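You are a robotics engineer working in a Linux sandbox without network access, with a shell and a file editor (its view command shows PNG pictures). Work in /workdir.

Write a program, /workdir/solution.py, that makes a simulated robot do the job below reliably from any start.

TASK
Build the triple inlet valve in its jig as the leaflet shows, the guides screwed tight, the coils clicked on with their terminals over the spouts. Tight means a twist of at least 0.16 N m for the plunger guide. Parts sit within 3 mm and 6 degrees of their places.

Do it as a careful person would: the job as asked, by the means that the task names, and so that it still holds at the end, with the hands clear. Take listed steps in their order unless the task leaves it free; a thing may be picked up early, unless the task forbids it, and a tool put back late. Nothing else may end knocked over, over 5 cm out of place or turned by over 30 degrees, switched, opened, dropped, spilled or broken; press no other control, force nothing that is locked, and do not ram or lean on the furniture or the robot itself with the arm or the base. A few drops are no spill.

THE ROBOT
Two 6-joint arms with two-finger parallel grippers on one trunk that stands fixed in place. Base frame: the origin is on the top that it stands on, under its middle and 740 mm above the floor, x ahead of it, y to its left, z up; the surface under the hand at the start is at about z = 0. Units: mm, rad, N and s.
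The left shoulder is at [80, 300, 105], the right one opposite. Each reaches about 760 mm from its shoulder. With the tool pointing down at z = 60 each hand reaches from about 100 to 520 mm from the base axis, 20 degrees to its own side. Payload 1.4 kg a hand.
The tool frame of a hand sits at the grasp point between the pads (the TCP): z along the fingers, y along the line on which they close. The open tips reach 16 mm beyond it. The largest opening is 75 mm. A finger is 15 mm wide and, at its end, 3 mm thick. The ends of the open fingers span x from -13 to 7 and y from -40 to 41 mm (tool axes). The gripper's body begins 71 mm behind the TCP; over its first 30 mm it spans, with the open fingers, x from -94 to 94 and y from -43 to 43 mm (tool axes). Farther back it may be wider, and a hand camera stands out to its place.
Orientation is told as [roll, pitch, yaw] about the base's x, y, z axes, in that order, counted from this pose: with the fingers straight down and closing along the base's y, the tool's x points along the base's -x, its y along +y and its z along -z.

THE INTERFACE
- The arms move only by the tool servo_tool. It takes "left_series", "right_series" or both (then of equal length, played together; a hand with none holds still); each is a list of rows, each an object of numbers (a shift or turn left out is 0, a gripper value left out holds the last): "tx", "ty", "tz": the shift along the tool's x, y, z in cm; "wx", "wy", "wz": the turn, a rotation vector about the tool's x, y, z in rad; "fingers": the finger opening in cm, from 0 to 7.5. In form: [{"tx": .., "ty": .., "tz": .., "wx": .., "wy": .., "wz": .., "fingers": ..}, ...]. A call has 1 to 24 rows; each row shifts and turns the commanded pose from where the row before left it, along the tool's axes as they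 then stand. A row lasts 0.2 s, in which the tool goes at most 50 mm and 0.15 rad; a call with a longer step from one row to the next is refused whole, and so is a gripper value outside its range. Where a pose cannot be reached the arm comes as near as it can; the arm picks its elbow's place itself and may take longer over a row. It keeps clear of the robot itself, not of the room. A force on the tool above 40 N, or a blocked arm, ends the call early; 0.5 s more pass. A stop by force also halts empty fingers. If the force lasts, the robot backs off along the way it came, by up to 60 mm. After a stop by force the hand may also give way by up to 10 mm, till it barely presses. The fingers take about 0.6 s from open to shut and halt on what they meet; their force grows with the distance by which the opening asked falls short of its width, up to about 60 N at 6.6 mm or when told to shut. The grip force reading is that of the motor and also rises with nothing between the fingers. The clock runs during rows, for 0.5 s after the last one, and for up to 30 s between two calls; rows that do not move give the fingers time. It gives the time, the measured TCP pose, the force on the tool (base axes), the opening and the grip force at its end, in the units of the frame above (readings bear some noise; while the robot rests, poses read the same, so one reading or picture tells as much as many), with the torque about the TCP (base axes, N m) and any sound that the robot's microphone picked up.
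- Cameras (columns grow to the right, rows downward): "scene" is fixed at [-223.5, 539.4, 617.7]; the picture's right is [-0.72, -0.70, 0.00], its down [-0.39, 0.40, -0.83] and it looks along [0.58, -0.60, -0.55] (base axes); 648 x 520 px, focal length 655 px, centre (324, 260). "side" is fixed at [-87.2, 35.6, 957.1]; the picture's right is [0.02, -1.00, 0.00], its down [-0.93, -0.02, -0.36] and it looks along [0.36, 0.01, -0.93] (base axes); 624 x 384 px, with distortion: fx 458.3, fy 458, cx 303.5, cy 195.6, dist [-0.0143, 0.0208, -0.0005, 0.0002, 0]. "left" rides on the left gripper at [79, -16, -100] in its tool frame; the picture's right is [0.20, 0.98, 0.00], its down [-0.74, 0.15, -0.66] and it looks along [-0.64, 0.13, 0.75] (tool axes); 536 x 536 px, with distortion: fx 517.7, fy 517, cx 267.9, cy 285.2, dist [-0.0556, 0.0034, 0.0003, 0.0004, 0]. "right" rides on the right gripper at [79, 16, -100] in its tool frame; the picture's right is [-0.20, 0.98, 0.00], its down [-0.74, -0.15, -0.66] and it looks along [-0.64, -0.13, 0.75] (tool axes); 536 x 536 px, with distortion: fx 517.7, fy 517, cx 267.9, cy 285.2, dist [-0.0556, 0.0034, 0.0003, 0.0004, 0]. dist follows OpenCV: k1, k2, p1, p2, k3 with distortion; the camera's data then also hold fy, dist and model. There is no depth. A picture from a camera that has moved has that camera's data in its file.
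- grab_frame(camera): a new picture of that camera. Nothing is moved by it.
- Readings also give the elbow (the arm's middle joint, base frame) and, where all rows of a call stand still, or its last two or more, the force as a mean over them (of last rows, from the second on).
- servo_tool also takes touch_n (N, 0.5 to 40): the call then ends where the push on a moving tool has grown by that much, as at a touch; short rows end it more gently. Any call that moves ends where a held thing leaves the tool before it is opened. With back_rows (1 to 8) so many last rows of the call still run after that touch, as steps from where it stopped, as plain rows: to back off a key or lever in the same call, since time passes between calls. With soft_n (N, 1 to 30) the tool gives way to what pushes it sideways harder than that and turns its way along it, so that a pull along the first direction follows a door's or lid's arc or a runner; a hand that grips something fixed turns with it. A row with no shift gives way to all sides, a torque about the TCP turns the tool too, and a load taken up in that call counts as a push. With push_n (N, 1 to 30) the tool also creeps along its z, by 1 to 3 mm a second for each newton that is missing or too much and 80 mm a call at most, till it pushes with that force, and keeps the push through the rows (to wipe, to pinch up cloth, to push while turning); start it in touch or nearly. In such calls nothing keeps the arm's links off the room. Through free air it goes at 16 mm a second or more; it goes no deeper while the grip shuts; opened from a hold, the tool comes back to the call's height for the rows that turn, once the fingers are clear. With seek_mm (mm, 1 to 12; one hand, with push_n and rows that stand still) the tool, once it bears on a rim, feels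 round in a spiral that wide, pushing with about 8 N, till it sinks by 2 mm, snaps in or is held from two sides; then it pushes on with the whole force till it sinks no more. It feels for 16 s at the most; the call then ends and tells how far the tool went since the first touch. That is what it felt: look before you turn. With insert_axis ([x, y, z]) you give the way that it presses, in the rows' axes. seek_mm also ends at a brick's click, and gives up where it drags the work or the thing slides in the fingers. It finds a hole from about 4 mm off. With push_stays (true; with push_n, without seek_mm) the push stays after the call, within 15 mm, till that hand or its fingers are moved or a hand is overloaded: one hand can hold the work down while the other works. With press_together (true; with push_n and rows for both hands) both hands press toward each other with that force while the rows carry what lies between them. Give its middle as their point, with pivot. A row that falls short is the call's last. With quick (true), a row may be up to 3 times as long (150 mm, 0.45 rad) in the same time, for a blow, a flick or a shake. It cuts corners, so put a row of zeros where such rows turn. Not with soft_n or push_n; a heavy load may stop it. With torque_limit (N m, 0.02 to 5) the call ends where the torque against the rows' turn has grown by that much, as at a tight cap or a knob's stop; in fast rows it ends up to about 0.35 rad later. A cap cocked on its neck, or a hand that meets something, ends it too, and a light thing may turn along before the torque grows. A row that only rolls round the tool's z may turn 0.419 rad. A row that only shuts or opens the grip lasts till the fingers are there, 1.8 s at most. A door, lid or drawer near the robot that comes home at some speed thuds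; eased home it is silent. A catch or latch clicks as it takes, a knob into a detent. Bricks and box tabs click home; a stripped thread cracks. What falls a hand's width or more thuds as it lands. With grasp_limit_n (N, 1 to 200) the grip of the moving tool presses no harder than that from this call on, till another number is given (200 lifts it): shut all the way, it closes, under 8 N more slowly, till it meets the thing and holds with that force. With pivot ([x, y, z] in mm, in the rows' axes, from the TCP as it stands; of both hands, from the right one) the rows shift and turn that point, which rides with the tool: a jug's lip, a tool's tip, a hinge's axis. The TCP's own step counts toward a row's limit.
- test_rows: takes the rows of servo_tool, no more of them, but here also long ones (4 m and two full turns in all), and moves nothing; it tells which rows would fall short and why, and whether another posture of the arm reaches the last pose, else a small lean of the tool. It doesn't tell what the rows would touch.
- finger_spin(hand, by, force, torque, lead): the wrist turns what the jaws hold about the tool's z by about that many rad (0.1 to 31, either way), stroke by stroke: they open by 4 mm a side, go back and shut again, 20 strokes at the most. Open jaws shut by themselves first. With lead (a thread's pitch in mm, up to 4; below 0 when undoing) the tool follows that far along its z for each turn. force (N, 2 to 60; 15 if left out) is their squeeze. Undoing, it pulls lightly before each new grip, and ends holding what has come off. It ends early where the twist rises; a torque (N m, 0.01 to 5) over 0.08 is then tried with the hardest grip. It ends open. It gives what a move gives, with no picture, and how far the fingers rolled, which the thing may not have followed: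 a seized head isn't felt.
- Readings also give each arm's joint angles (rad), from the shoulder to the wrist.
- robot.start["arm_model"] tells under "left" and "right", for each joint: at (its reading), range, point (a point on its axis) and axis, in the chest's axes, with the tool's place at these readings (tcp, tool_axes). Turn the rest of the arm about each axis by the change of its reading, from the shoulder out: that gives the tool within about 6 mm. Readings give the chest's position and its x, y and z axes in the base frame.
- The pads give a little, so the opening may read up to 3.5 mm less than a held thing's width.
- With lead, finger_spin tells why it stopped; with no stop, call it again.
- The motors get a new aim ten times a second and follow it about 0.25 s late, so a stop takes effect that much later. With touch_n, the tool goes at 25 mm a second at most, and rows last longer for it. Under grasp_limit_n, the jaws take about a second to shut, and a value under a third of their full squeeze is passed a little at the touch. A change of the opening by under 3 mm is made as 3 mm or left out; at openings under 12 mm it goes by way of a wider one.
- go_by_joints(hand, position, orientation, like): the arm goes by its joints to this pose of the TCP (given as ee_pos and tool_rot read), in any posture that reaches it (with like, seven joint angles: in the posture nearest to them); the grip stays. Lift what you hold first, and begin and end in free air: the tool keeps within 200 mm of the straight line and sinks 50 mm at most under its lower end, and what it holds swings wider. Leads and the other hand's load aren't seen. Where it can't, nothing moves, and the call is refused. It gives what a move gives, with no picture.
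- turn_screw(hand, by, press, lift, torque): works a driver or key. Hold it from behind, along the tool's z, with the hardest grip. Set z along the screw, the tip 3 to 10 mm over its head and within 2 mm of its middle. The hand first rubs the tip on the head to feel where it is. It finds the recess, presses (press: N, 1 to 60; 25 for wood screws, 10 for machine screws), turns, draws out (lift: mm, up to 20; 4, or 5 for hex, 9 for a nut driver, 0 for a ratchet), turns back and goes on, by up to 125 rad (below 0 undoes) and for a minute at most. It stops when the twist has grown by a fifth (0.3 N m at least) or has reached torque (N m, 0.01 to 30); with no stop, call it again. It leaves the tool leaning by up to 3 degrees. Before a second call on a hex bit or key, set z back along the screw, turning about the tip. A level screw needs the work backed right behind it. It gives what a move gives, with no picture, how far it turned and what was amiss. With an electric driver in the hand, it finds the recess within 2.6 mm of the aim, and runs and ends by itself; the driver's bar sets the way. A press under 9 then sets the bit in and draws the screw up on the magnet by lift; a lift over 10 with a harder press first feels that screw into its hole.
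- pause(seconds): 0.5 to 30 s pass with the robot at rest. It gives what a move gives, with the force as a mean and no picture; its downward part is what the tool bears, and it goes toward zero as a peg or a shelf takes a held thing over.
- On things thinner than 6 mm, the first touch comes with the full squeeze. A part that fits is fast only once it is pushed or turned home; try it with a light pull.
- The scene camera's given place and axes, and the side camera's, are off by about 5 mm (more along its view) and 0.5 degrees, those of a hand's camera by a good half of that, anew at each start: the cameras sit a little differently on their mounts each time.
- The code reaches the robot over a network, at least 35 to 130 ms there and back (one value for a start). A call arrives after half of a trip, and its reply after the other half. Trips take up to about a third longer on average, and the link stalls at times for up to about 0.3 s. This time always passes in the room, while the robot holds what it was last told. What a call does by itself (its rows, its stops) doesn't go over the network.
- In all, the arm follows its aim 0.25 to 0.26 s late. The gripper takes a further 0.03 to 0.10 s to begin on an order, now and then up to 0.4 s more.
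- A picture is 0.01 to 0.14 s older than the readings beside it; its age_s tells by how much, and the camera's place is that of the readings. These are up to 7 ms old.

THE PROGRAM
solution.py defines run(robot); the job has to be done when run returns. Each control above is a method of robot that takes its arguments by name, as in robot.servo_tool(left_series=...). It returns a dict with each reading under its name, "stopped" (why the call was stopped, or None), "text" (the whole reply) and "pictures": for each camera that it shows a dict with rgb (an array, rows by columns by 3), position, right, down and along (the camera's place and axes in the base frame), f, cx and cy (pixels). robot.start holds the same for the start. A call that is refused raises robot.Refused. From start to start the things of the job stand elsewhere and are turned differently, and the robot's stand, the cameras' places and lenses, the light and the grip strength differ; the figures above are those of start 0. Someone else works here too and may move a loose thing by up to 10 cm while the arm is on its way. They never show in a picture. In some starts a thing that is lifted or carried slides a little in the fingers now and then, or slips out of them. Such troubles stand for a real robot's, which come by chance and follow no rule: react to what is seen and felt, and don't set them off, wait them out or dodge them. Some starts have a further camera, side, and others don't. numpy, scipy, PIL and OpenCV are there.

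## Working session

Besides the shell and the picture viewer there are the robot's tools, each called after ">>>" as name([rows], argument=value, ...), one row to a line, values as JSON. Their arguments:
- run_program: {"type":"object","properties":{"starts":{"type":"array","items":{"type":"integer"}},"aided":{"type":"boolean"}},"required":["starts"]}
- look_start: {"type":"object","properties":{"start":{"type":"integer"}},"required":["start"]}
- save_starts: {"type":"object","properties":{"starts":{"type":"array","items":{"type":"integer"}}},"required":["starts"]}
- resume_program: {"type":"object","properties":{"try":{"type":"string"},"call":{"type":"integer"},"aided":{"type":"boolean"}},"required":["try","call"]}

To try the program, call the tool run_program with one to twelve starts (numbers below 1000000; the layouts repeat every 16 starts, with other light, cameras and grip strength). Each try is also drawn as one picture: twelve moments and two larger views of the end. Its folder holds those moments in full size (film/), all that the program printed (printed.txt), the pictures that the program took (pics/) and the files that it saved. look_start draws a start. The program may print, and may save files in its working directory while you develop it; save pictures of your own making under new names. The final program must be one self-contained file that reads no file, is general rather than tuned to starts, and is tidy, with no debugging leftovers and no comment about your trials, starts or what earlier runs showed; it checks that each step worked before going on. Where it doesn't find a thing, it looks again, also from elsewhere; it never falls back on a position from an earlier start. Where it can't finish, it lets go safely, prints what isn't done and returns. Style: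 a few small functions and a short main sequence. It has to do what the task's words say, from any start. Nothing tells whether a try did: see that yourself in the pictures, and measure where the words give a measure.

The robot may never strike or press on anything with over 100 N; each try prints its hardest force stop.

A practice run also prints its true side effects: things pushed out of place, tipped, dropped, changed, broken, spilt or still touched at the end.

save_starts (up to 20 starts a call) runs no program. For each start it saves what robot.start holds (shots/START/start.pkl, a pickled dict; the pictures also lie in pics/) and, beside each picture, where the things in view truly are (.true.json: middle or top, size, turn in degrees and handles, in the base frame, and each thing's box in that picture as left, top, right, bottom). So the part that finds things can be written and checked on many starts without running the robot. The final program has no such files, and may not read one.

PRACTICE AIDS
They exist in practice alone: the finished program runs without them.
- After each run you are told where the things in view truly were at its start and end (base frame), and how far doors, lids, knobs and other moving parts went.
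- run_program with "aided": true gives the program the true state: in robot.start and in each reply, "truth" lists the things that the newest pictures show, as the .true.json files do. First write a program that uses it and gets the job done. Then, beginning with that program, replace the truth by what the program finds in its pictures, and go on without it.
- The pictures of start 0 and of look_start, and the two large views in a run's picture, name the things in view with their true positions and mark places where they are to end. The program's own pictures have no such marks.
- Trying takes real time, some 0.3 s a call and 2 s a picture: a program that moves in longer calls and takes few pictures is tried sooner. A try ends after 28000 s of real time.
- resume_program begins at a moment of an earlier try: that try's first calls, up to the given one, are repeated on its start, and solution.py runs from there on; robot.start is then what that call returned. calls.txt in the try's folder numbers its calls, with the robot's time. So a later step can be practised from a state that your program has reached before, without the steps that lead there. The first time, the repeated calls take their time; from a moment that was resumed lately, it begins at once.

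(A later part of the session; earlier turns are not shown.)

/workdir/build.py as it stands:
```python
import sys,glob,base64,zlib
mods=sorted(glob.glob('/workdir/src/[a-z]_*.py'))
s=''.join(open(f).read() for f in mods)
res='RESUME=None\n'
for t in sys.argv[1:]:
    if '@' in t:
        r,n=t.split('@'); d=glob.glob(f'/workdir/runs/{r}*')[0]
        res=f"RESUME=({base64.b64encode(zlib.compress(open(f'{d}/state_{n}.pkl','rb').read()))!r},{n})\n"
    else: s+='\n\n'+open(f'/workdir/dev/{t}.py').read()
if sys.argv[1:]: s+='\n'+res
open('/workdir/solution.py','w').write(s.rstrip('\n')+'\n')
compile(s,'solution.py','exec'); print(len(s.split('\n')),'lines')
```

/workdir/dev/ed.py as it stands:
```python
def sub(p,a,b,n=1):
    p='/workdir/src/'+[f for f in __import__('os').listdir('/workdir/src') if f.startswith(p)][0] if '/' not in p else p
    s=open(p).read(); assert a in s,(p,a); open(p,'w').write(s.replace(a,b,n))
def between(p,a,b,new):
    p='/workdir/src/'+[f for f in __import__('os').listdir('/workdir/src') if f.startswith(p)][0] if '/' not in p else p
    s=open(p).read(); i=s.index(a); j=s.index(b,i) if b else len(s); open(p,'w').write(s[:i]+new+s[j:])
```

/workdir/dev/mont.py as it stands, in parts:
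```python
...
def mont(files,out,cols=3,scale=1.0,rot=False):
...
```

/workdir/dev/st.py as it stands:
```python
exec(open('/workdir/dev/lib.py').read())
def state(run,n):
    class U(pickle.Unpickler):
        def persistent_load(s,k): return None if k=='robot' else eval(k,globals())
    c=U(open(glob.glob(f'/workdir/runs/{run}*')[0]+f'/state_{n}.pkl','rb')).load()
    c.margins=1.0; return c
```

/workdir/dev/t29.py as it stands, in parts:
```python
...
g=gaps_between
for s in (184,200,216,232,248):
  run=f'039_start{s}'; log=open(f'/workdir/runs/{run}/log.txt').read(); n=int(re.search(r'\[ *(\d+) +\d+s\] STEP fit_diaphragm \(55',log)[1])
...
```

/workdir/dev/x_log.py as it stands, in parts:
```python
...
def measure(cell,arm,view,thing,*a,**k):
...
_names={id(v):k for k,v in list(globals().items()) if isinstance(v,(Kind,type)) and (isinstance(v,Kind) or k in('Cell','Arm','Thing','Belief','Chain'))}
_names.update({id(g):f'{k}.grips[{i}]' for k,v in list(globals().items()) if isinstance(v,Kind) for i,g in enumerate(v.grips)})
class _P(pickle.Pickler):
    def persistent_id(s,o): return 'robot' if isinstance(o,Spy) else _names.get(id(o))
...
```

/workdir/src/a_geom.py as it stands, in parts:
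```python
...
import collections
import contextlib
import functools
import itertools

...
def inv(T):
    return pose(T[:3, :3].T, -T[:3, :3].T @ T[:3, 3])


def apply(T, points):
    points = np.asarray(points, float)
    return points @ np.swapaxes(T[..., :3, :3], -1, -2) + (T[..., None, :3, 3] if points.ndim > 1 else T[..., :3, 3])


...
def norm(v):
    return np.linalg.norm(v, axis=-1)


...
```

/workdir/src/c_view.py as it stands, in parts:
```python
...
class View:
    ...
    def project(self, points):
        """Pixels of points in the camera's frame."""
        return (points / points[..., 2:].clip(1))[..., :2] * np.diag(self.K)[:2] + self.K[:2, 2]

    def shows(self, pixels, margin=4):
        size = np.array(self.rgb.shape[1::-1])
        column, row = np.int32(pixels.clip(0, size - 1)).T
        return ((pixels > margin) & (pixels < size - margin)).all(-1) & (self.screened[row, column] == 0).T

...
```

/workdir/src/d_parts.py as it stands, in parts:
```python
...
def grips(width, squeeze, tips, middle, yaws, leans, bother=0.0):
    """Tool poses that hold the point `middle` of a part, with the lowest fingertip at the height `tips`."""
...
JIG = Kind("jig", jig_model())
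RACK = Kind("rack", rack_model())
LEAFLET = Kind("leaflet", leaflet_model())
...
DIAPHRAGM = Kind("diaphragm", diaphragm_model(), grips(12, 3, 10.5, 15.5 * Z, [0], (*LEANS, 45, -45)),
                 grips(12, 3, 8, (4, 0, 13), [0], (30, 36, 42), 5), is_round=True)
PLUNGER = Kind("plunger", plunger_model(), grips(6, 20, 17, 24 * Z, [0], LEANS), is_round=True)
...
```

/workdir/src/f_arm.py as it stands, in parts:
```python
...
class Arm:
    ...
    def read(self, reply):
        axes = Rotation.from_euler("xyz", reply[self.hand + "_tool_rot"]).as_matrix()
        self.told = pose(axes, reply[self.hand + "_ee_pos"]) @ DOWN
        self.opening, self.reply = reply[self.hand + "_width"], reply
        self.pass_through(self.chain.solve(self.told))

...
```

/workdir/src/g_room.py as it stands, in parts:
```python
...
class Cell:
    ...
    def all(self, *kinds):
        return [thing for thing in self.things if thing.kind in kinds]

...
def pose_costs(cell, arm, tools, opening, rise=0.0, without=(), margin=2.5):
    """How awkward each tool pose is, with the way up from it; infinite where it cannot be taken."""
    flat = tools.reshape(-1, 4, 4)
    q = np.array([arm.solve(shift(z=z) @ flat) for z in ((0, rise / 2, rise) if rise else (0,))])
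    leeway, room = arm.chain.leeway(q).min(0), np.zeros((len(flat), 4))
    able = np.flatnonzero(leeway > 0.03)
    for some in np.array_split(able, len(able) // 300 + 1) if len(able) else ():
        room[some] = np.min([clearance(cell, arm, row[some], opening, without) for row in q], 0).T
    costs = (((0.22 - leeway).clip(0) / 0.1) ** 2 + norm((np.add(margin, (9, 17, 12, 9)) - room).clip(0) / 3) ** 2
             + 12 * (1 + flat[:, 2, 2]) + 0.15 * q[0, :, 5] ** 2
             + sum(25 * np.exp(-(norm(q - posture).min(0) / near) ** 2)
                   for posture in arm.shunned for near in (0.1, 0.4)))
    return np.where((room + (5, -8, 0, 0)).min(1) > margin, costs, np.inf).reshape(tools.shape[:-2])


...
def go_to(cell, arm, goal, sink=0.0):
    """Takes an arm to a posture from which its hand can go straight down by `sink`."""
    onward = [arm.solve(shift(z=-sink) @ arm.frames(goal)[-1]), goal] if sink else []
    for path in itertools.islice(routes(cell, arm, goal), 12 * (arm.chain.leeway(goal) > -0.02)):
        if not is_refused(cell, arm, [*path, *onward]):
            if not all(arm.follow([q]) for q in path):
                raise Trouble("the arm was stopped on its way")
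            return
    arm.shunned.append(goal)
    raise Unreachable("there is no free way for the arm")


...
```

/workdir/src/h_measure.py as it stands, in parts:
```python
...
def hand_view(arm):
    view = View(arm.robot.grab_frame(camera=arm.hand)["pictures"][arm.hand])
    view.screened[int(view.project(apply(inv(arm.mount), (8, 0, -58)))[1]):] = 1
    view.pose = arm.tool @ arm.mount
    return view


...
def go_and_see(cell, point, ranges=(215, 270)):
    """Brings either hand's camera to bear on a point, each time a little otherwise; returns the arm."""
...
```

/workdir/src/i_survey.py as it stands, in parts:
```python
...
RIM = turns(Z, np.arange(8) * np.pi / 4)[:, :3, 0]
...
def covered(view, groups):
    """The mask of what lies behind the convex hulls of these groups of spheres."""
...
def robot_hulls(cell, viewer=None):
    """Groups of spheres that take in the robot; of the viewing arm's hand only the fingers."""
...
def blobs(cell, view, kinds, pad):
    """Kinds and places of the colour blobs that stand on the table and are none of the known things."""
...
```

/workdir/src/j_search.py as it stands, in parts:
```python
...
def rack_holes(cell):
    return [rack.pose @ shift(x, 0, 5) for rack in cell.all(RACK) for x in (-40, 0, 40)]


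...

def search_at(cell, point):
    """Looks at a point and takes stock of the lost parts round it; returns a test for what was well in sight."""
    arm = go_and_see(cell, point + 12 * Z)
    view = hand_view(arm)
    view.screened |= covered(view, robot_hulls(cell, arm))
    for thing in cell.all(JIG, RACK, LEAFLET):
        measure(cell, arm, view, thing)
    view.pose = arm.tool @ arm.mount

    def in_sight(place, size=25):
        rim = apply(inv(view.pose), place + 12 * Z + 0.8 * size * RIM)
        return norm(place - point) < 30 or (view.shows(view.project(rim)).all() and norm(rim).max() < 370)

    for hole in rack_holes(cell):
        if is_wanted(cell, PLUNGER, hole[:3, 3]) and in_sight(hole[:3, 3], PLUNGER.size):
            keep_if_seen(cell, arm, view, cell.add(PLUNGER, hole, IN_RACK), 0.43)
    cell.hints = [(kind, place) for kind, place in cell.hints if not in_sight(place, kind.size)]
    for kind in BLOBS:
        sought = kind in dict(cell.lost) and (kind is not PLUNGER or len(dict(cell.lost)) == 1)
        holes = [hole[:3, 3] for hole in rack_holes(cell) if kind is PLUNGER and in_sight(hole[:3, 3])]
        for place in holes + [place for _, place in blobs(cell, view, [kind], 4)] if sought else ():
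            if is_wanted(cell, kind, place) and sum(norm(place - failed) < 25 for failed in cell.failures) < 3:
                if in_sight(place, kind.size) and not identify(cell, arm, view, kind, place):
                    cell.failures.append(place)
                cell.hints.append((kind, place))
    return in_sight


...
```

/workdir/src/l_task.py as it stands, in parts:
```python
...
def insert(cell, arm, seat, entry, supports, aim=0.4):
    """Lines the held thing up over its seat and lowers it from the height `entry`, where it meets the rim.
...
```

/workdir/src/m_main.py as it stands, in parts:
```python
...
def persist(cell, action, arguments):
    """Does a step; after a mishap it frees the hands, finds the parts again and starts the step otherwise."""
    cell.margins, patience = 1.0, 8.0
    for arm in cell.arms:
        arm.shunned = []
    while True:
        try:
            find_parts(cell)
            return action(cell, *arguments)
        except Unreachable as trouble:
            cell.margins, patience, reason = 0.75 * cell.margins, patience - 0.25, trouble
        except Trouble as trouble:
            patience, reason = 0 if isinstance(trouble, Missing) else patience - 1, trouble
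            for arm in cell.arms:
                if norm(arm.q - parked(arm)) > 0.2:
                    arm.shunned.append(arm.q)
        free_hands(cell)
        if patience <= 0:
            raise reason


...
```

```bash
cd /workdir && cut -c13-200 runs/040_start8/log.txt
```

```text
]   fingers 27 -> 27.4 0.0 crept [ 0.2  -0.07 -0.1 ]
] home True [-2.74 -1.46  1.95  1.7   0.16  0.23] [-2.74 -1.46  1.94  1.7   0.16  0.23]
]   fingers 27 -> 27.4 0.0 crept [-0.04 -0.02  0.01]
] MAP left 27   0  -14/7b   -14/6b   -14/7b   -14/7b   -14/9b   -14/6b   -14/5b   -14/4b   -14/4b   -14/4b   -14/3b 
] MAP left 27  20  -10/9b    -6/9b    -4/9b    -2/9b     1/9b   -11/9b   -14/9b   -14/8b   -14/7b   -14/7b   -14/8b 
] MAP left 27  30  -14/L     -5/9b    -4/9b    -0/9b     1/9b     1/9b    -0/9b    -4/9b    -6/9b    -8/9b   -10/8b 
] MAP left 27  36  -14/L    -14/L     -2/9b    -0/9b     2/9b     2/9b    -0/9b    -4/9b    -5/9b    -8/9b   -10/9b 
] MAP left 27  40  -14/L    -14/L     -2/9b    -0/9b     2/9b     2/9b    -0/9b    -2/9b    -5/9b    -8/9b   -10/9b 
] MAP left 27  45  -14/L    -14/L     -2/9b     1/9b     2/9b     2/9b     1/9b    -2/9b    -4/9b    -6/9b   -10/9b 
]   fingers 18 -> 18.4 0.0 crept [-0.08 -0.04 -0.1 ]
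] MAP left 18   0  -14/8b   -14/8b   -14/8b   -14/9b   -14/9b   -14/6b   -14/5b   -14/4b   -14/4b   -14/4b   -14/3b 
] MAP left 18  20   -6/9b    -5/9b    -4/9b    -2/9b    -0/9b   -11/9b   -14/9b   -14/8b   -14/7b   -14/7b   -14/8b 
] MAP left 18  30  -14/L     -4/9b    -4/9b    -0/9b     1/9b    -0/9b    -2/9b    -4/9b    -5/9b    -6/9b    -6/9b 
] MAP left 18  36  -14/L    -14/L     -2/9b    -0/9b     1/9b     1/9b    -0/9b    -2/9b    -4/9b    -5/9b    -6/9b 
] MAP left 18  40  -14/L    -14/L     -2/9b    -0/9b     1/9b     1/9b    -0/9b    -2/9b    -4/9b    -5/9b    -6/9b 
] MAP left 18  45  -14/L    -14/L     -0/9b     1/9b     2/9b     2/9b     1/9b    -2/9b    -4/9b    -4/9b    -5/9b 
]   fingers 27 -> 26.7 0.1 crept [-0.16  0.08 -0.  ]
] home True [ 1.76 -0.8   0.69  1.19 -0.38  0.62] [ 1.76 -0.79  0.68  1.2  -0.39  0.62]
]   fingers 27 -> 26.7 0.1 crept [-0.01  0.05  0.55]
] MAP right 27 -20  -14/L    -14/L    -14/L    -14/L    -14/L    -14/L    -14/L    -14/L    -14/L  
] MAP right 27 -30  -14/L    -14/L      6/9b     4/9b     1/9b     8/      -6/9o    -6/9o    -4/9b 
] MAP right 27 -40    2/7b     7/9b     6/9b     4/9b     2/9b     1/9b     1/9b    -0/9b    -0/9b 
] MAP right 27 -45  -14/5b     7/9b     4/9b     2/9b     1/9b     1/9b    -0/9b    -0/9b    -0/9b 
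]   fingers 18 -> 17.7 0.1 crept [-0.02  0.12  0.09]
] MAP right 18 -20  -14/L    -14/L    -14/L    -14/L    -14/L    -14/L    -14/L    -14/L    -14/L  
] MAP right 18 -30  -14/L    -14/L      8/       7/9b     6/9b     8/      -2/9o    -0/9o     1/9b 
] MAP right 18 -40    8/       8/       8/       7/9b     6/9b     6/9b     6/9b     6/9b     4/9b 
] MAP right 18 -45  -14/5b     8/       8/       7/9b     6/9b     6/9b     4/9b     4/9b     4/9b 
]    >> servo_tool {} None right hand out of reach, approached as far as the arm can: row 9 (row 9: the arm would meet the robot's body; short by 9.0 mm and 0.017 rad)
] CHECKPOINT x
```

```bash
cd /workdir && grep -n "STEP\|checkpoint" runs/039_start232/log.txt | head; ls -la runs/039_start232/*.pkl runs/039_start248/*.pkl; sed -i 's/for s in (184,200,216,232,248)/for s in (232,248)/' dev/t29.py; python3 dev/t29.py 2>&1 | tail -12
```

```text
30:[  69   117s] STEP fit_body ()
148:[ 130   263s] STEP fit_diaphragm (-55.0,)
149:[ 130   263s] no checkpoint Can't pickle <class '<run_path>.Kind'>: import of module '<run_path>' failed
198:[ 159   301s] STEP fit_diaphragm (0.0,)
199:[ 159   301s] no checkpoint Can't pickle <class '<run_path>.Kind'>: import of module '<run_path>' failed
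246:[ 190   334s] STEP fit_diaphragm (55.0,)
247:[ 190   334s] no checkpoint Can't pickle <class '<run_path>.Kind'>: import of module '<run_path>' failed
-rw-r--r-- 1 agent agent 210156 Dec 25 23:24 runs/039_start232/state_130.pkl
-rw-r--r-- 1 agent agent 210156 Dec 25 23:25 runs/039_start232/state_159.pkl
-rw-r--r-- 1 agent agent 210156 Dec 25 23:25 runs/039_start232/state_190.pkl
-rw-r--r-- 1 agent agent  63269 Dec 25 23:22 runs/039_start232/state_69.pkl
-rw-r--r-- 1 agent agent 194892 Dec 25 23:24 runs/039_start248/state_135.pkl
-rw-r--r-- 1 agent agent 194892 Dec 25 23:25 runs/039_start248/state_177.pkl
-rw-r--r-- 1 agent agent 194892 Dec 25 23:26 runs/039_start248/state_200.pkl
-rw-r--r-- 1 agent agent  62591 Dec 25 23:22 runs/039_start248/state_67.pkl
Traceback (most recent call last):
  File "/workdir/dev/t29.py", line 6, in <module>
    c=state(run,n); t=min(c.all(DIAPHRAGM),key=lambda t:norm(t.middle-(5,228,10))); C=grip_costs(c,t,[t.pose])[0]; print(run,t.middle.round(),[a.led(1).round(3).tolist() for a in c.arms[:1]],c.arms[0].led(-1).round(3))
  File "<string>", line 5, in state
EOFError: Ran out of input
```

```bash
cd /workdir && python3 - <<'E'
s=open('dev/x_log.py').read()
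s=s.replace("class _P(pickle.Pickler):","for k,v in list(globals().items()):\n    if isinstance(v,Kind):\n        for j,r in enumerate(v.rests): _names.setdefault(id(r),f'{k}.rests[{j}]'); [_names.setdefault(id(g),f'{k}.rests[{j}].grips[{i}]') for i,g in enumerate(r.grips)]\nclass _P(pickle.Pickler):")
open('dev/x_log.py','w').write(s)
E
for s in 232 248 184 200; do echo $s; awk '/STEP fit_diaphragm \(55/{on=1} on' runs/039_start$s/log.txt | grep -E "pick (left|right)" | sed 's/.*pick //' | uniq -c | head -8| tr '\n' ';'; echo; done; grep -n "identify" runs/039_start232/log.txt | cut -c1-150 | head -20;  awk '/STEP fit_diaphragm \(55/{on=1} on' runs/039_start232/log.txt | grep -A12 "see diaph" | grep -v test_rows | cut -c1-200 | head -12
```

```text
232
      6 right diaphragm@[  8. 231.  11.];     23 right diaphragm@[  8. 233.  11.];
248
     22 right diaphragm@[ 10. 235.  11.];      4 right diaphragm@[ 10. 236.  11.];
184
      1 left diaphragm@[  4. 232.  10.];      1 right diaphragm@[  4. 232.  10.];      1 left diaphragm@[  4. 232.  10.];      1 right diaphragm@[  4. 232.  10.];      2 left diaphragm@[  4. 232.  10.];      1 right diaphragm@[  4. 232.  10.];      1 left diaphragm@[  3. 231.  10.];      1 right diaphragm@[  3. 231.  10.];
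200
      2 left diaphragm@[  5. 233.  10.];      4 right diaphragm@[  5. 233.  10.];      2 left diaphragm@[  5. 233.  10.];      2 right diaphragm@[  5. 233.  10.];      1 left diaphragm@[  5. 233.  10.];      1 right diaphragm@[  5. 233.  10.];      1 left diaphragm@[  5. 233.  10.];      1 right diaphragm@[  5. 233.  10.];
46:[  75   129s]    identify plunger guide [ 144. -114.    0.] False 0.8s ['0.58@1:-141', '0.57@1:-98', '0.56@1:-102', '0.56@1:-101', '0.55@1:-103', '
52:[  77   135s]    identify coil [111.   3.   0.] True 2.2s ['0.79@0:-52', '0.58@0:129', '0.36@3:37', '0.36@2:-143', '0.36@0:-141', '0.33@3:38', '0.3
58:[  79   143s]    identify diaphragm [303. 297.   0.] True 1.7s ['0.74@0:-0', '0.57@1:79', '0.55@1:91', '0.55@1:87', '0.48@1:61', '0.47@1:90', '0.33
60:[  79   144s]    identify diaphragm [315. 234.   0.] True 1.9s ['0.70@0:-0', '0.51@1:77', '0.51@1:76', '0.50@1:75', '0.42@1:57', '0.30@1:-107']
66:[  82   152s]    identify plunger guide [ 360. -180.    0.] True 1.1s ['0.65@1:-49', '0.64@1:-49', '0.28@0:-0', '0.25@1:133']
68:[  82   153s]    identify plunger guide [ 450. -141.    0.] True 0.3s ['0.63@1:-46', '0.40@1:27', '0.38@1:16', '0.29@0:-0', '0.21@1:133']
74:[  84   159s]    identify coil [318. -33.   0.] True 3.5s ['0.71@0:51', '0.53@0:-129', '0.33@2:50', '0.32@2:50', '0.31@3:-130', '0.30@3:-130', '0.3
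81:[  88   169s]    identify valve body [ 48. 456.   0.] True 5.2s ['0.75@0:-118', '0.53@0:62', '0.52@0:-117']
88:[  93   177s]    identify diaphragm [ -3. 225.   0.] True 0.4s ['0.87@1:64', '0.85@1:55', '0.77@1:69', '0.76@0:0', '0.58@1:80', '0.40@1:-113', '0.3
94:[  95   185s]    identify coil [321. 150.   0.] True 3.5s ['0.79@0:114', '0.59@0:-67', '0.40@0:-156', '0.39@2:23', '0.38@2:23', '0.35@2:112', '0.35
104:[ 100   195s]    identify plunger guide [ 147. -105.    0.] True 1.5s ['0.61@1:-140', '0.29@0:0', '0.26@1:-152', '0.17@1:44']
[ 286   423s]       see diaphragm ok s=0.42 WIDE (2.4 0.1 -0.4 -0.0 -0.0 0.8)
[ 287   424s]        >> servo_tool {} None right hand out of reach, approached as far as the arm can: row 2 (row 2: the arm would meet the robot's body; short by 4.0 mm and 0.0 rad)
[ 287   424s]     FOLLOW failed [ 1.78 -0.94  1.06  0.8  -0.42  0.44] -> [[ 1.78 -0.93  1.07  0.79 -0.41  0.43]
 [ 1.78 -0.93  1.08  0.77 -0.41  0.43]
 [ 1.77 -0.93  1.09  0.76 -0.41  0.42]
 [ 1.77 -0.92  1.09  0.75 -0.4   0.42]] at [ 1.78 -0.94  1.07  0.79 -0.41  0.43] [1.782, 0.634, 0.0, 1.309, 0.55, 1.983, 0.431]
[ 287   424s]     !! TROUBLE in reach_for : the hand could not go where it should
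[ 287   424s]    !! TROUBLE in pick : the hand could not go where it should
[ 287   424s]   !! TROUBLE in fetch : the hand could not go where it should
[ 287   424s]  !! TROUBLE in stand_up : the hand could not go where it should
[ 287   424s] free_hands
[ 289   426s]    fingers 75 -> 74.9 0.1 crept [-0.02  0.26 -1.71]
```

```bash
cd /workdir && grep -n "identify diaphragm" runs/039_start*/log.txt | awk -F'identify' '{print $1,$2}' | grep -E "\['0\.[0-9]+@1" | cut -c1-190; python3 - <<'E'
import cv2,sys
sys.path.insert(0,'/workdir/dev'); from mont import mont
import re
ims=[]
for s in (232,248):
    log=open(f'/workdir/runs/039_start{s}/log.txt').read()
    n=[int(m[1]) for m in re.finditer(r'\[ *(\d+) +\d+s\] +identify diaphragm \[ *-?\d\. +2[23]',log)][-1]
    ims.append(cv2.resize(cv2.imread(f'/workdir/runs/039_start{s}/o/{n:04d}.jpg'),(600,600)))
ims.append(cv2.resize(cv2.imread('/workdir/runs/039_start232/o/0286.jpg'),(600,600)))
mont(ims,'/workdir/dev/m.png',3)
E
```

```text
runs/039_start232/log.txt:88:[  93   177s]      diaphragm [ -3. 225.   0.] True 0.4s ['0.87@1:64', '0.85@1:55', '0.77@1:69', '0.76@0:0', '0.58@1:80', '0.40@1:-113', '0.38@1:116']
runs/039_start248/log.txt:92:[  92   190s]      diaphragm [  0. 228.   0.] True 0.3s ['0.88@1:66', '0.88@1:63', '0.86@1:64', '0.76@0:-0', '0.54@1:82', '0.51@1:84', '0.00@1:-120']
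runs/039_start248/log.txt:815:[ 550   674s]      diaphragm [ -3. 228.   0.] False 0.3s ['0.80@1:39', '0.79@0:-0', '0.77@1:54', '0.71@1:58', '0.60@1:62', '0.56@1:68', '0.38@1:-142']
runs/039_start248/log.txt:821:[ 552   677s]      diaphragm [  0. 228.   0.] True 0.5s ['0.87@1:65', '0.86@1:55', '0.86@1:54', '0.83@1:72', '0.73@0:-0', '0.59@1:-119', '0.56@1:83']
```

View /workdir/dev/m.png

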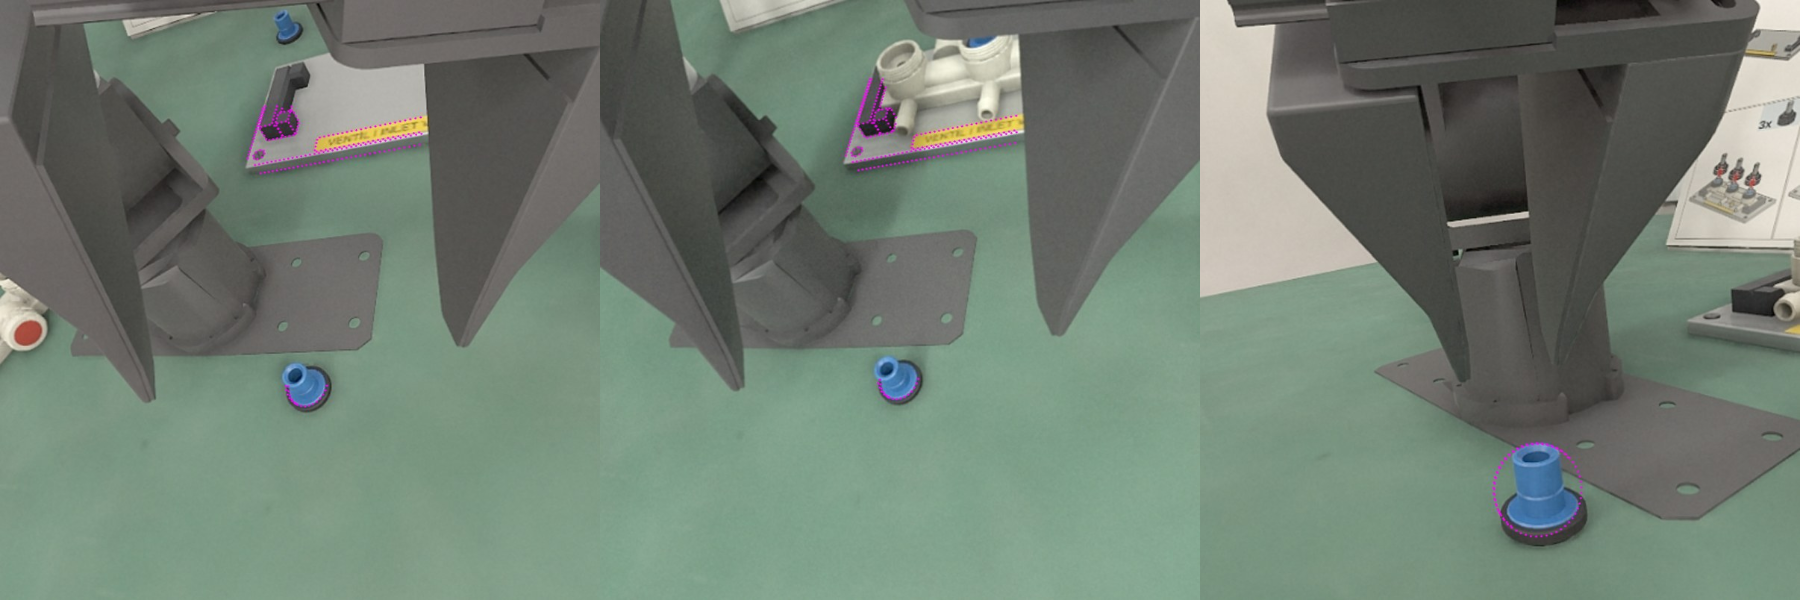

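```bash
cd /workdir && python3 - <<'E'
exec(open('/workdir/dev/ed.py').read())
between('j_','def search_at','    for hole in rack_holes(cell):\n        if is_wanted','''def search_at(cell, point):
    """Looks at a point and takes stock of the lost parts round it; returns a test for what was well in sight."""
    arm = go_and_see(cell, point + 12 * Z)
    view = hand_view(arm)
    past_robot = copy.copy(view)
    past_robot.screened = view.screened | covered(view, robot_hulls(cell, arm))
    for thing in cell.all(JIG, RACK, LEAFLET):
        measure(cell, arm, past_robot, thing)
    view.pose = past_robot.pose = arm.tool @ arm.mount

    def in_sight(place, size=25):
        rim = apply(inv(view.pose), place + 12 * Z + 0.8 * size * RIM)
        return norm(place - point) < 30 or (past_robot.shows(view.project(rim)).all() and norm(rim).max() < 370)

''')
sub('j_','blobs(cell, view, [kind], 4)','blobs(cell, past_robot, [kind], 4)')
sub('a_','import contextlib\n','import contextlib\nimport copy\n')
sub('g_','''             + sum(25 * np.exp(-(norm(q - posture).min(0) / near) ** 2)
                   for posture in arm.shunned for near in (0.1, 0.4)))''','''             + sum(weight * np.exp(-(norm(q - posture).min(0) / near) ** 2)
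                   for posture, dislike in arm.shunned for weight, near in ((25, 0.025), (dislike, 0.33))))''')
sub('g_','arm.shunned.append(goal)','arm.shunned.append((goal, 3))')
sub('m_','arm.shunned.append(arm.q)','arm.shunned.append((arm.q, 35))')
sub('d_','(30, 36, 42), 5)','(30, 36, 42), 3)')
E
cat src/c_view.py; head -30 src/a_geom.py
```

```text
# ---------------------------------------------------------------- pictures and model fitting

class View:
    """A picture without its distortion, and its camera's pose."""

    def __init__(self, picture):
        self.K = np.array([[picture["f"], 0, picture["cx"]],
                           [0, picture.get("fy", picture["f"]), picture["cy"]], [0, 0, 1.0]])
        self.rgb = cv2.undistort(np.float32(picture["rgb"]), self.K, np.array(picture.get("dist", np.zeros(5))))
        axes = np.c_[picture["right"], picture["down"], picture["along"]]
        self.pose = pose(Rotation.from_matrix(axes).as_matrix(), picture["position"])
        smooth = cv2.GaussianBlur(self.rgb, (0, 0), 0.7)
        light = cv2.GaussianBlur(self.rgb.mean(2), (0, 0), 2.5)[..., None] + 40
        self.slopes = [cv2.Sobel(smooth, cv2.CV_32F, *d, scale=1 / 8) / light for d in ((1, 0), (0, 1))]
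        self.screened = np.zeros(self.rgb.shape[:2], np.uint8)

    def maps(self):
        """For twelve directions, how near each pixel is to an edge across them; with a wide empty border."""
        (gx, gy), maps = self.slopes, []
        for a in np.arange(12) * np.pi / 12:
            g = np.sum((gx * np.cos(a) + gy * np.sin(a)) ** 2 - 3 * (gy * np.cos(a) - gx * np.sin(a)) ** 2, 2).clip(0)
            g = cv2.dilate(np.float32(g / (g + 0.04 ** 2) * (self.screened == 0)), np.ones((3, 3)))
            maps.append(np.pad(np.uint8(255 * cv2.GaussianBlur(g, (0, 0), 1.3)), 300))
        return maps

    def project(self, points):
        """Pixels of points in the camera's frame."""
        return (points / points[..., 2:].clip(1))[..., :2] * np.diag(self.K)[:2] + self.K[:2, 2]

    def shows(self, pixels, margin=4):
        size = np.array(self.rgb.shape[1::-1])
        column, row = np.int32(pixels.clip(0, size - 1)).T
        return ((pixels > margin) & (pixels < size - margin)).all(-1) & (self.screened[row, column] == 0).T

    def contrast(self, pixels, normals):
        """How much of an edge lies at the pixels, across the normals."""
        gx, gy = (cv2.remap(g, np.float32(pixels), None, cv2.INTER_LINEAR) for g in self.slopes)
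        nx, ny = normals[:, 0, None, None], normals[:, 1, None, None]
        return np.sqrt(np.sum((gx * nx + gy * ny) ** 2 - (gy * nx - gx * ny) ** 2, 2).clip(0))

    def edge_peaks(self, pixels, normals, reach):
        """Offsets and strengths (0 to 1) of the edges met along each normal."""
        offsets = np.arange(-reach - 1, reach + 2.0)
        g = self.contrast(pixels[:, None] + offsets[:, None] * normals[:, None], normals)
        before, here, after = g[:, :-2], g[:, 1:-1], g[:, 2:]
        peak = (here > before) & (here >= after)
        fine = np.where(peak, (before - after) / (2 * (before + after - 2 * here) - 1e-9), 0)
        return offsets[1:-1] + fine, peak * here ** 2 / (here ** 2 + 0.04 ** 2)

    def outline(self, parts, T, screens=(), gap=5.0):
        """Edge points of a model at T (camera frame): points, pixels, normals, d(offset)/d(step)."""
        eye = inv(T)[:3, 3]
        points, ways, shown = visible_edges(parts, eye, gap * np.linalg.norm(eye) / self.K[0, 0],
                                            placed(inv(T), screens))
        shown = shown[self.shows(self.project(apply(T, points[shown])))]
        return (points[shown], *self.linearise(points[shown], ways[shown], T))

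    def linearise(self, points, ways, T):
        P = apply(T, points)
        pixels = self.project(P)
        way = unit(self.project(P + 0.01 * ways @ T[:3, :3].T) - pixels)
        normals = way[:, ::-1] * (1, -1)
        pull = np.c_[normals, -np.sum(normals * P[:, :2], 1) / P[:, 2]] * self.K[0, 0] / P[:, 2:] @ T[:3, :3]
        return pixels, normals, np.c_[pull, np.cross(points, pull)]


def match(offsets, strengths, expected, width):
    """For each edge point the offset that it is drawn to, and how strongly."""
    w = strengths * np.exp(-0.5 * ((offsets - expected[:, None]) / width) ** 2)
    total = w.sum(1)
    return np.sum(w * offsets, 1) / (total + 1e-9), total / (total + 0.3)


def refine(view, parts, start, prior, cov, screens=(), widths=(4, 2, 1, 1)):
    """Fits a model's pose (camera frame) to the edges. Returns pose, covariance and score."""
    T, known = start, np.linalg.inv(cov)
    info, score = known, 0.0
    for width in widths:
        _, pixels, normals, J = view.outline(parts, T, screens)
        if len(pixels) < 12:
            return T, cov, 0.0
        offsets, strengths = view.edge_peaks(pixels, normals, int(3 * width + 2))
        off, delta = as_step(inv(prior) @ T), np.zeros(6)
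        for _ in range(8):
            target, weight = match(offsets, strengths, J @ delta, width)
            A = J.T * weight / (2.0 * width) ** 2
            info = A @ J + known
            delta = np.linalg.solve(info, A @ target - known @ off)
        T = T @ step(delta)
        score = np.mean((strengths * np.exp(-0.5 * (offsets - (J @ delta)[:, None]) ** 2)).max(1))
    return T, np.linalg.inv(info), score


def slide(view, parts, T, reach, screens=()):
    """Slides a model's outline over the picture by up to `reach` pixels. Returns score and pose."""
    _, pixels, normals, _ = view.outline(parts, T, screens, gap=8.0)
    if len(pixels) < 12:
        return 0.0, T
    bins = np.round(np.arctan2(normals[:, 1], normals[:, 0]) * 12 / np.pi).astype(int) % 12
    reach = int(min(reach, 280))
    votes = np.zeros((reach + 1, reach + 1), np.int32)
    for b, (u, v) in zip(bins, np.int32(pixels + 300.5)):
        votes += view.maps[b][v - reach:v + reach + 1:2, u - reach:u + reach + 1:2]
    dv, du = 2 * np.array(np.unravel_index(votes.argmax(), votes.shape)) - reach
    centre = pixels.mean(0)
    rays = unit(np.c_[[centre, centre + (du, dv)], [1, 1]] @ np.linalg.inv(view.K).T)
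    return votes.max() / len(pixels), turn(np.cross(*rays)) @ T

"""Builds the triple inlet valve in its jig.

The parts are found by colour and then measured by fitting their edges in the hand cameras'
pictures. Every such fit also corrects the model of the arm, so that the hand can be set
against the work to a fraction of a millimetre. Units: mm, rad, N.
"""
import collections
import contextlib
import copy
import functools
import itertools

import cv2
import numpy as np
from scipy.linalg import block_diag
from scipy.sparse.csgraph import dijkstra
from scipy.spatial import ConvexHull
from scipy.spatial.transform import Rotation

# ---------------------------------------------------------------- poses (4 x 4)

X, Y, Z = np.eye(3)
DEG = np.pi / 180
DOWN = np.diag([-1.0, 1.0, -1.0, 1.0])


class Trouble(Exception):
    """A step that did not work out."""
```

```bash
cd /workdir && for f in $(grep -l "left the tool" runs/*/log.txt); do echo "== $f"; grep -B4 "left the tool" $f | grep -v "test_rows" | cut -c1-150 | tail -4; done 2>/dev/null | head -70; grep -h "see .*\* .*WIDE" runs/03[579]_*/log.txt | cut -c13-110 | head -30
```

```text
== runs/016_start9/log.txt
[ 669   342s] TRUTH [('plunger guide', [306.0, -55.0, 60.0], -126.0, 0)]
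[ 670   347s]   tq [-0.02, -0.09, 0.12] F [-2.5, -2.4, 2.7] lag [ -4.19  19.14  14.31 -15.86  12.04  23.91] 20.3 [0.31 0.93 1.88]
[ 671   351s]   tq [0.05, 0.01, 0.05] F [3.3, 1.4, 4.5] lag [ 2.92 -1.12 33.35 -2.32 18.56 18.46] 19.3 [7.42 2.86 2.73]
[ 672   354s]    >> servo_tool {} stopped in row 10 (right hand): the held thing left the tool; the commanded pose is now the measured one stopped in 
== runs/035_start80/log.txt
[ 102   285s]     glide [411. 143.  70.] err (0.4 -0.3 -5.1 0.1 0.3 -0.0) F [-0.4, 0.4, -2.3]
[ 103   288s]     see valve bod* ok s=0.64 WIDE (0.4 0.3 -1.2 0.1 0.2 -3.6)
[ 103   288s] insert left 12
[ 104   291s]     >> servo_tool {} stopped in row 6 (left hand): the held thing left the tool; the commanded pose is now the measured one stopped in r
== runs/037_start136/log.txt
[ 346   537s]      see diaphragm ok s=0.66  (-1.5 0.6 -0.0 0.0 0.1 0.0)
[ 348   538s]      settle (-0.6 -1.4 -3.1 -0.4 0.4 0.1) -> (0.1 0.1 0.3 0.1 -0.2 -0.4) 2
[ 349   539s]      fingers 0 -> 14.3 5.2 crept [ 0.38  0.23 -0.1 ]
[ 350   540s]      >> servo_tool {} stopped in row 4 (left hand): the held thing left the tool; the commanded pose is now the measured one stopped in 
== runs/037_start152/log.txt
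[ 434   439s] free_hands
[ 434   439s]  put_away right
[ 435   441s]   set_down right
[ 437   443s]       >> servo_tool {} stopped in row 9 (right hand): the held thing left the tool; the commanded pose is now the measured one stopped i
]     see plunger g* ok s=0.60 WIDE (-3.0 0.1 -1.2 0.2 7.5 0.3)
]    see diaphragm* ok s=0.63 WIDE (-0.3 -0.0 -2.8 0.3 0.5 -0.6)
]     see valve bod* ok s=0.64 WIDE (0.4 0.3 -1.2 0.1 0.2 -3.6)
]      see plunger g* ok s=0.57 WIDE (-0.6 -0.0 -3.4 -0.1 3.3 -0.1)
]    see diaphragm* ok s=0.52 WIDE (1.0 -3.1 4.6 -0.6 -0.3 0.1)
]    see valve bod* ok s=0.55 WIDE (-0.2 -0.2 -3.8 -0.4 0.4 -2.8)
]     see valve bod* ok s=0.59 WIDE (2.8 0.2 0.1 0.2 0.1 0.4)
]     see diaphragm* ok s=0.59 WIDE (-2.8 0.7 1.0 -0.3 1.5 -1.4)
]     see diaphragm* ok s=0.57 WIDE (-2.5 0.5 2.5 0.8 0.8 -2.9)
]     see diaphragm* ok s=0.55 WIDE (-2.6 -0.1 1.6 -2.4 1.9 -1.5)
]     see diaphragm* ok s=0.50 WIDE (-2.5 1.5 -0.6 0.8 3.3 -1.4)
]     see diaphragm* ok s=0.48 WIDE (2.2 -1.6 1.1 -1.7 -2.7 -1.3)
]    see diaphragm* ok s=0.52 WIDE (-0.4 1.0 1.4 0.0 -0.1 -0.1)
]     see coil* ok s=0.63 WIDE (-1.6 -0.2 -10.9 -0.3 -0.3 -0.2)
]    see plunger g* ok s=0.58 WIDE (-0.1 -0.3 -2.5 -1.0 0.1 0.1)
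```

```bash
cd /workdir && python3 build.py x_log x_full; rm -rf runs/00* runs/01[0-5]*; du -sh runs
```

```text
2008 lines
7.4G	runs
```

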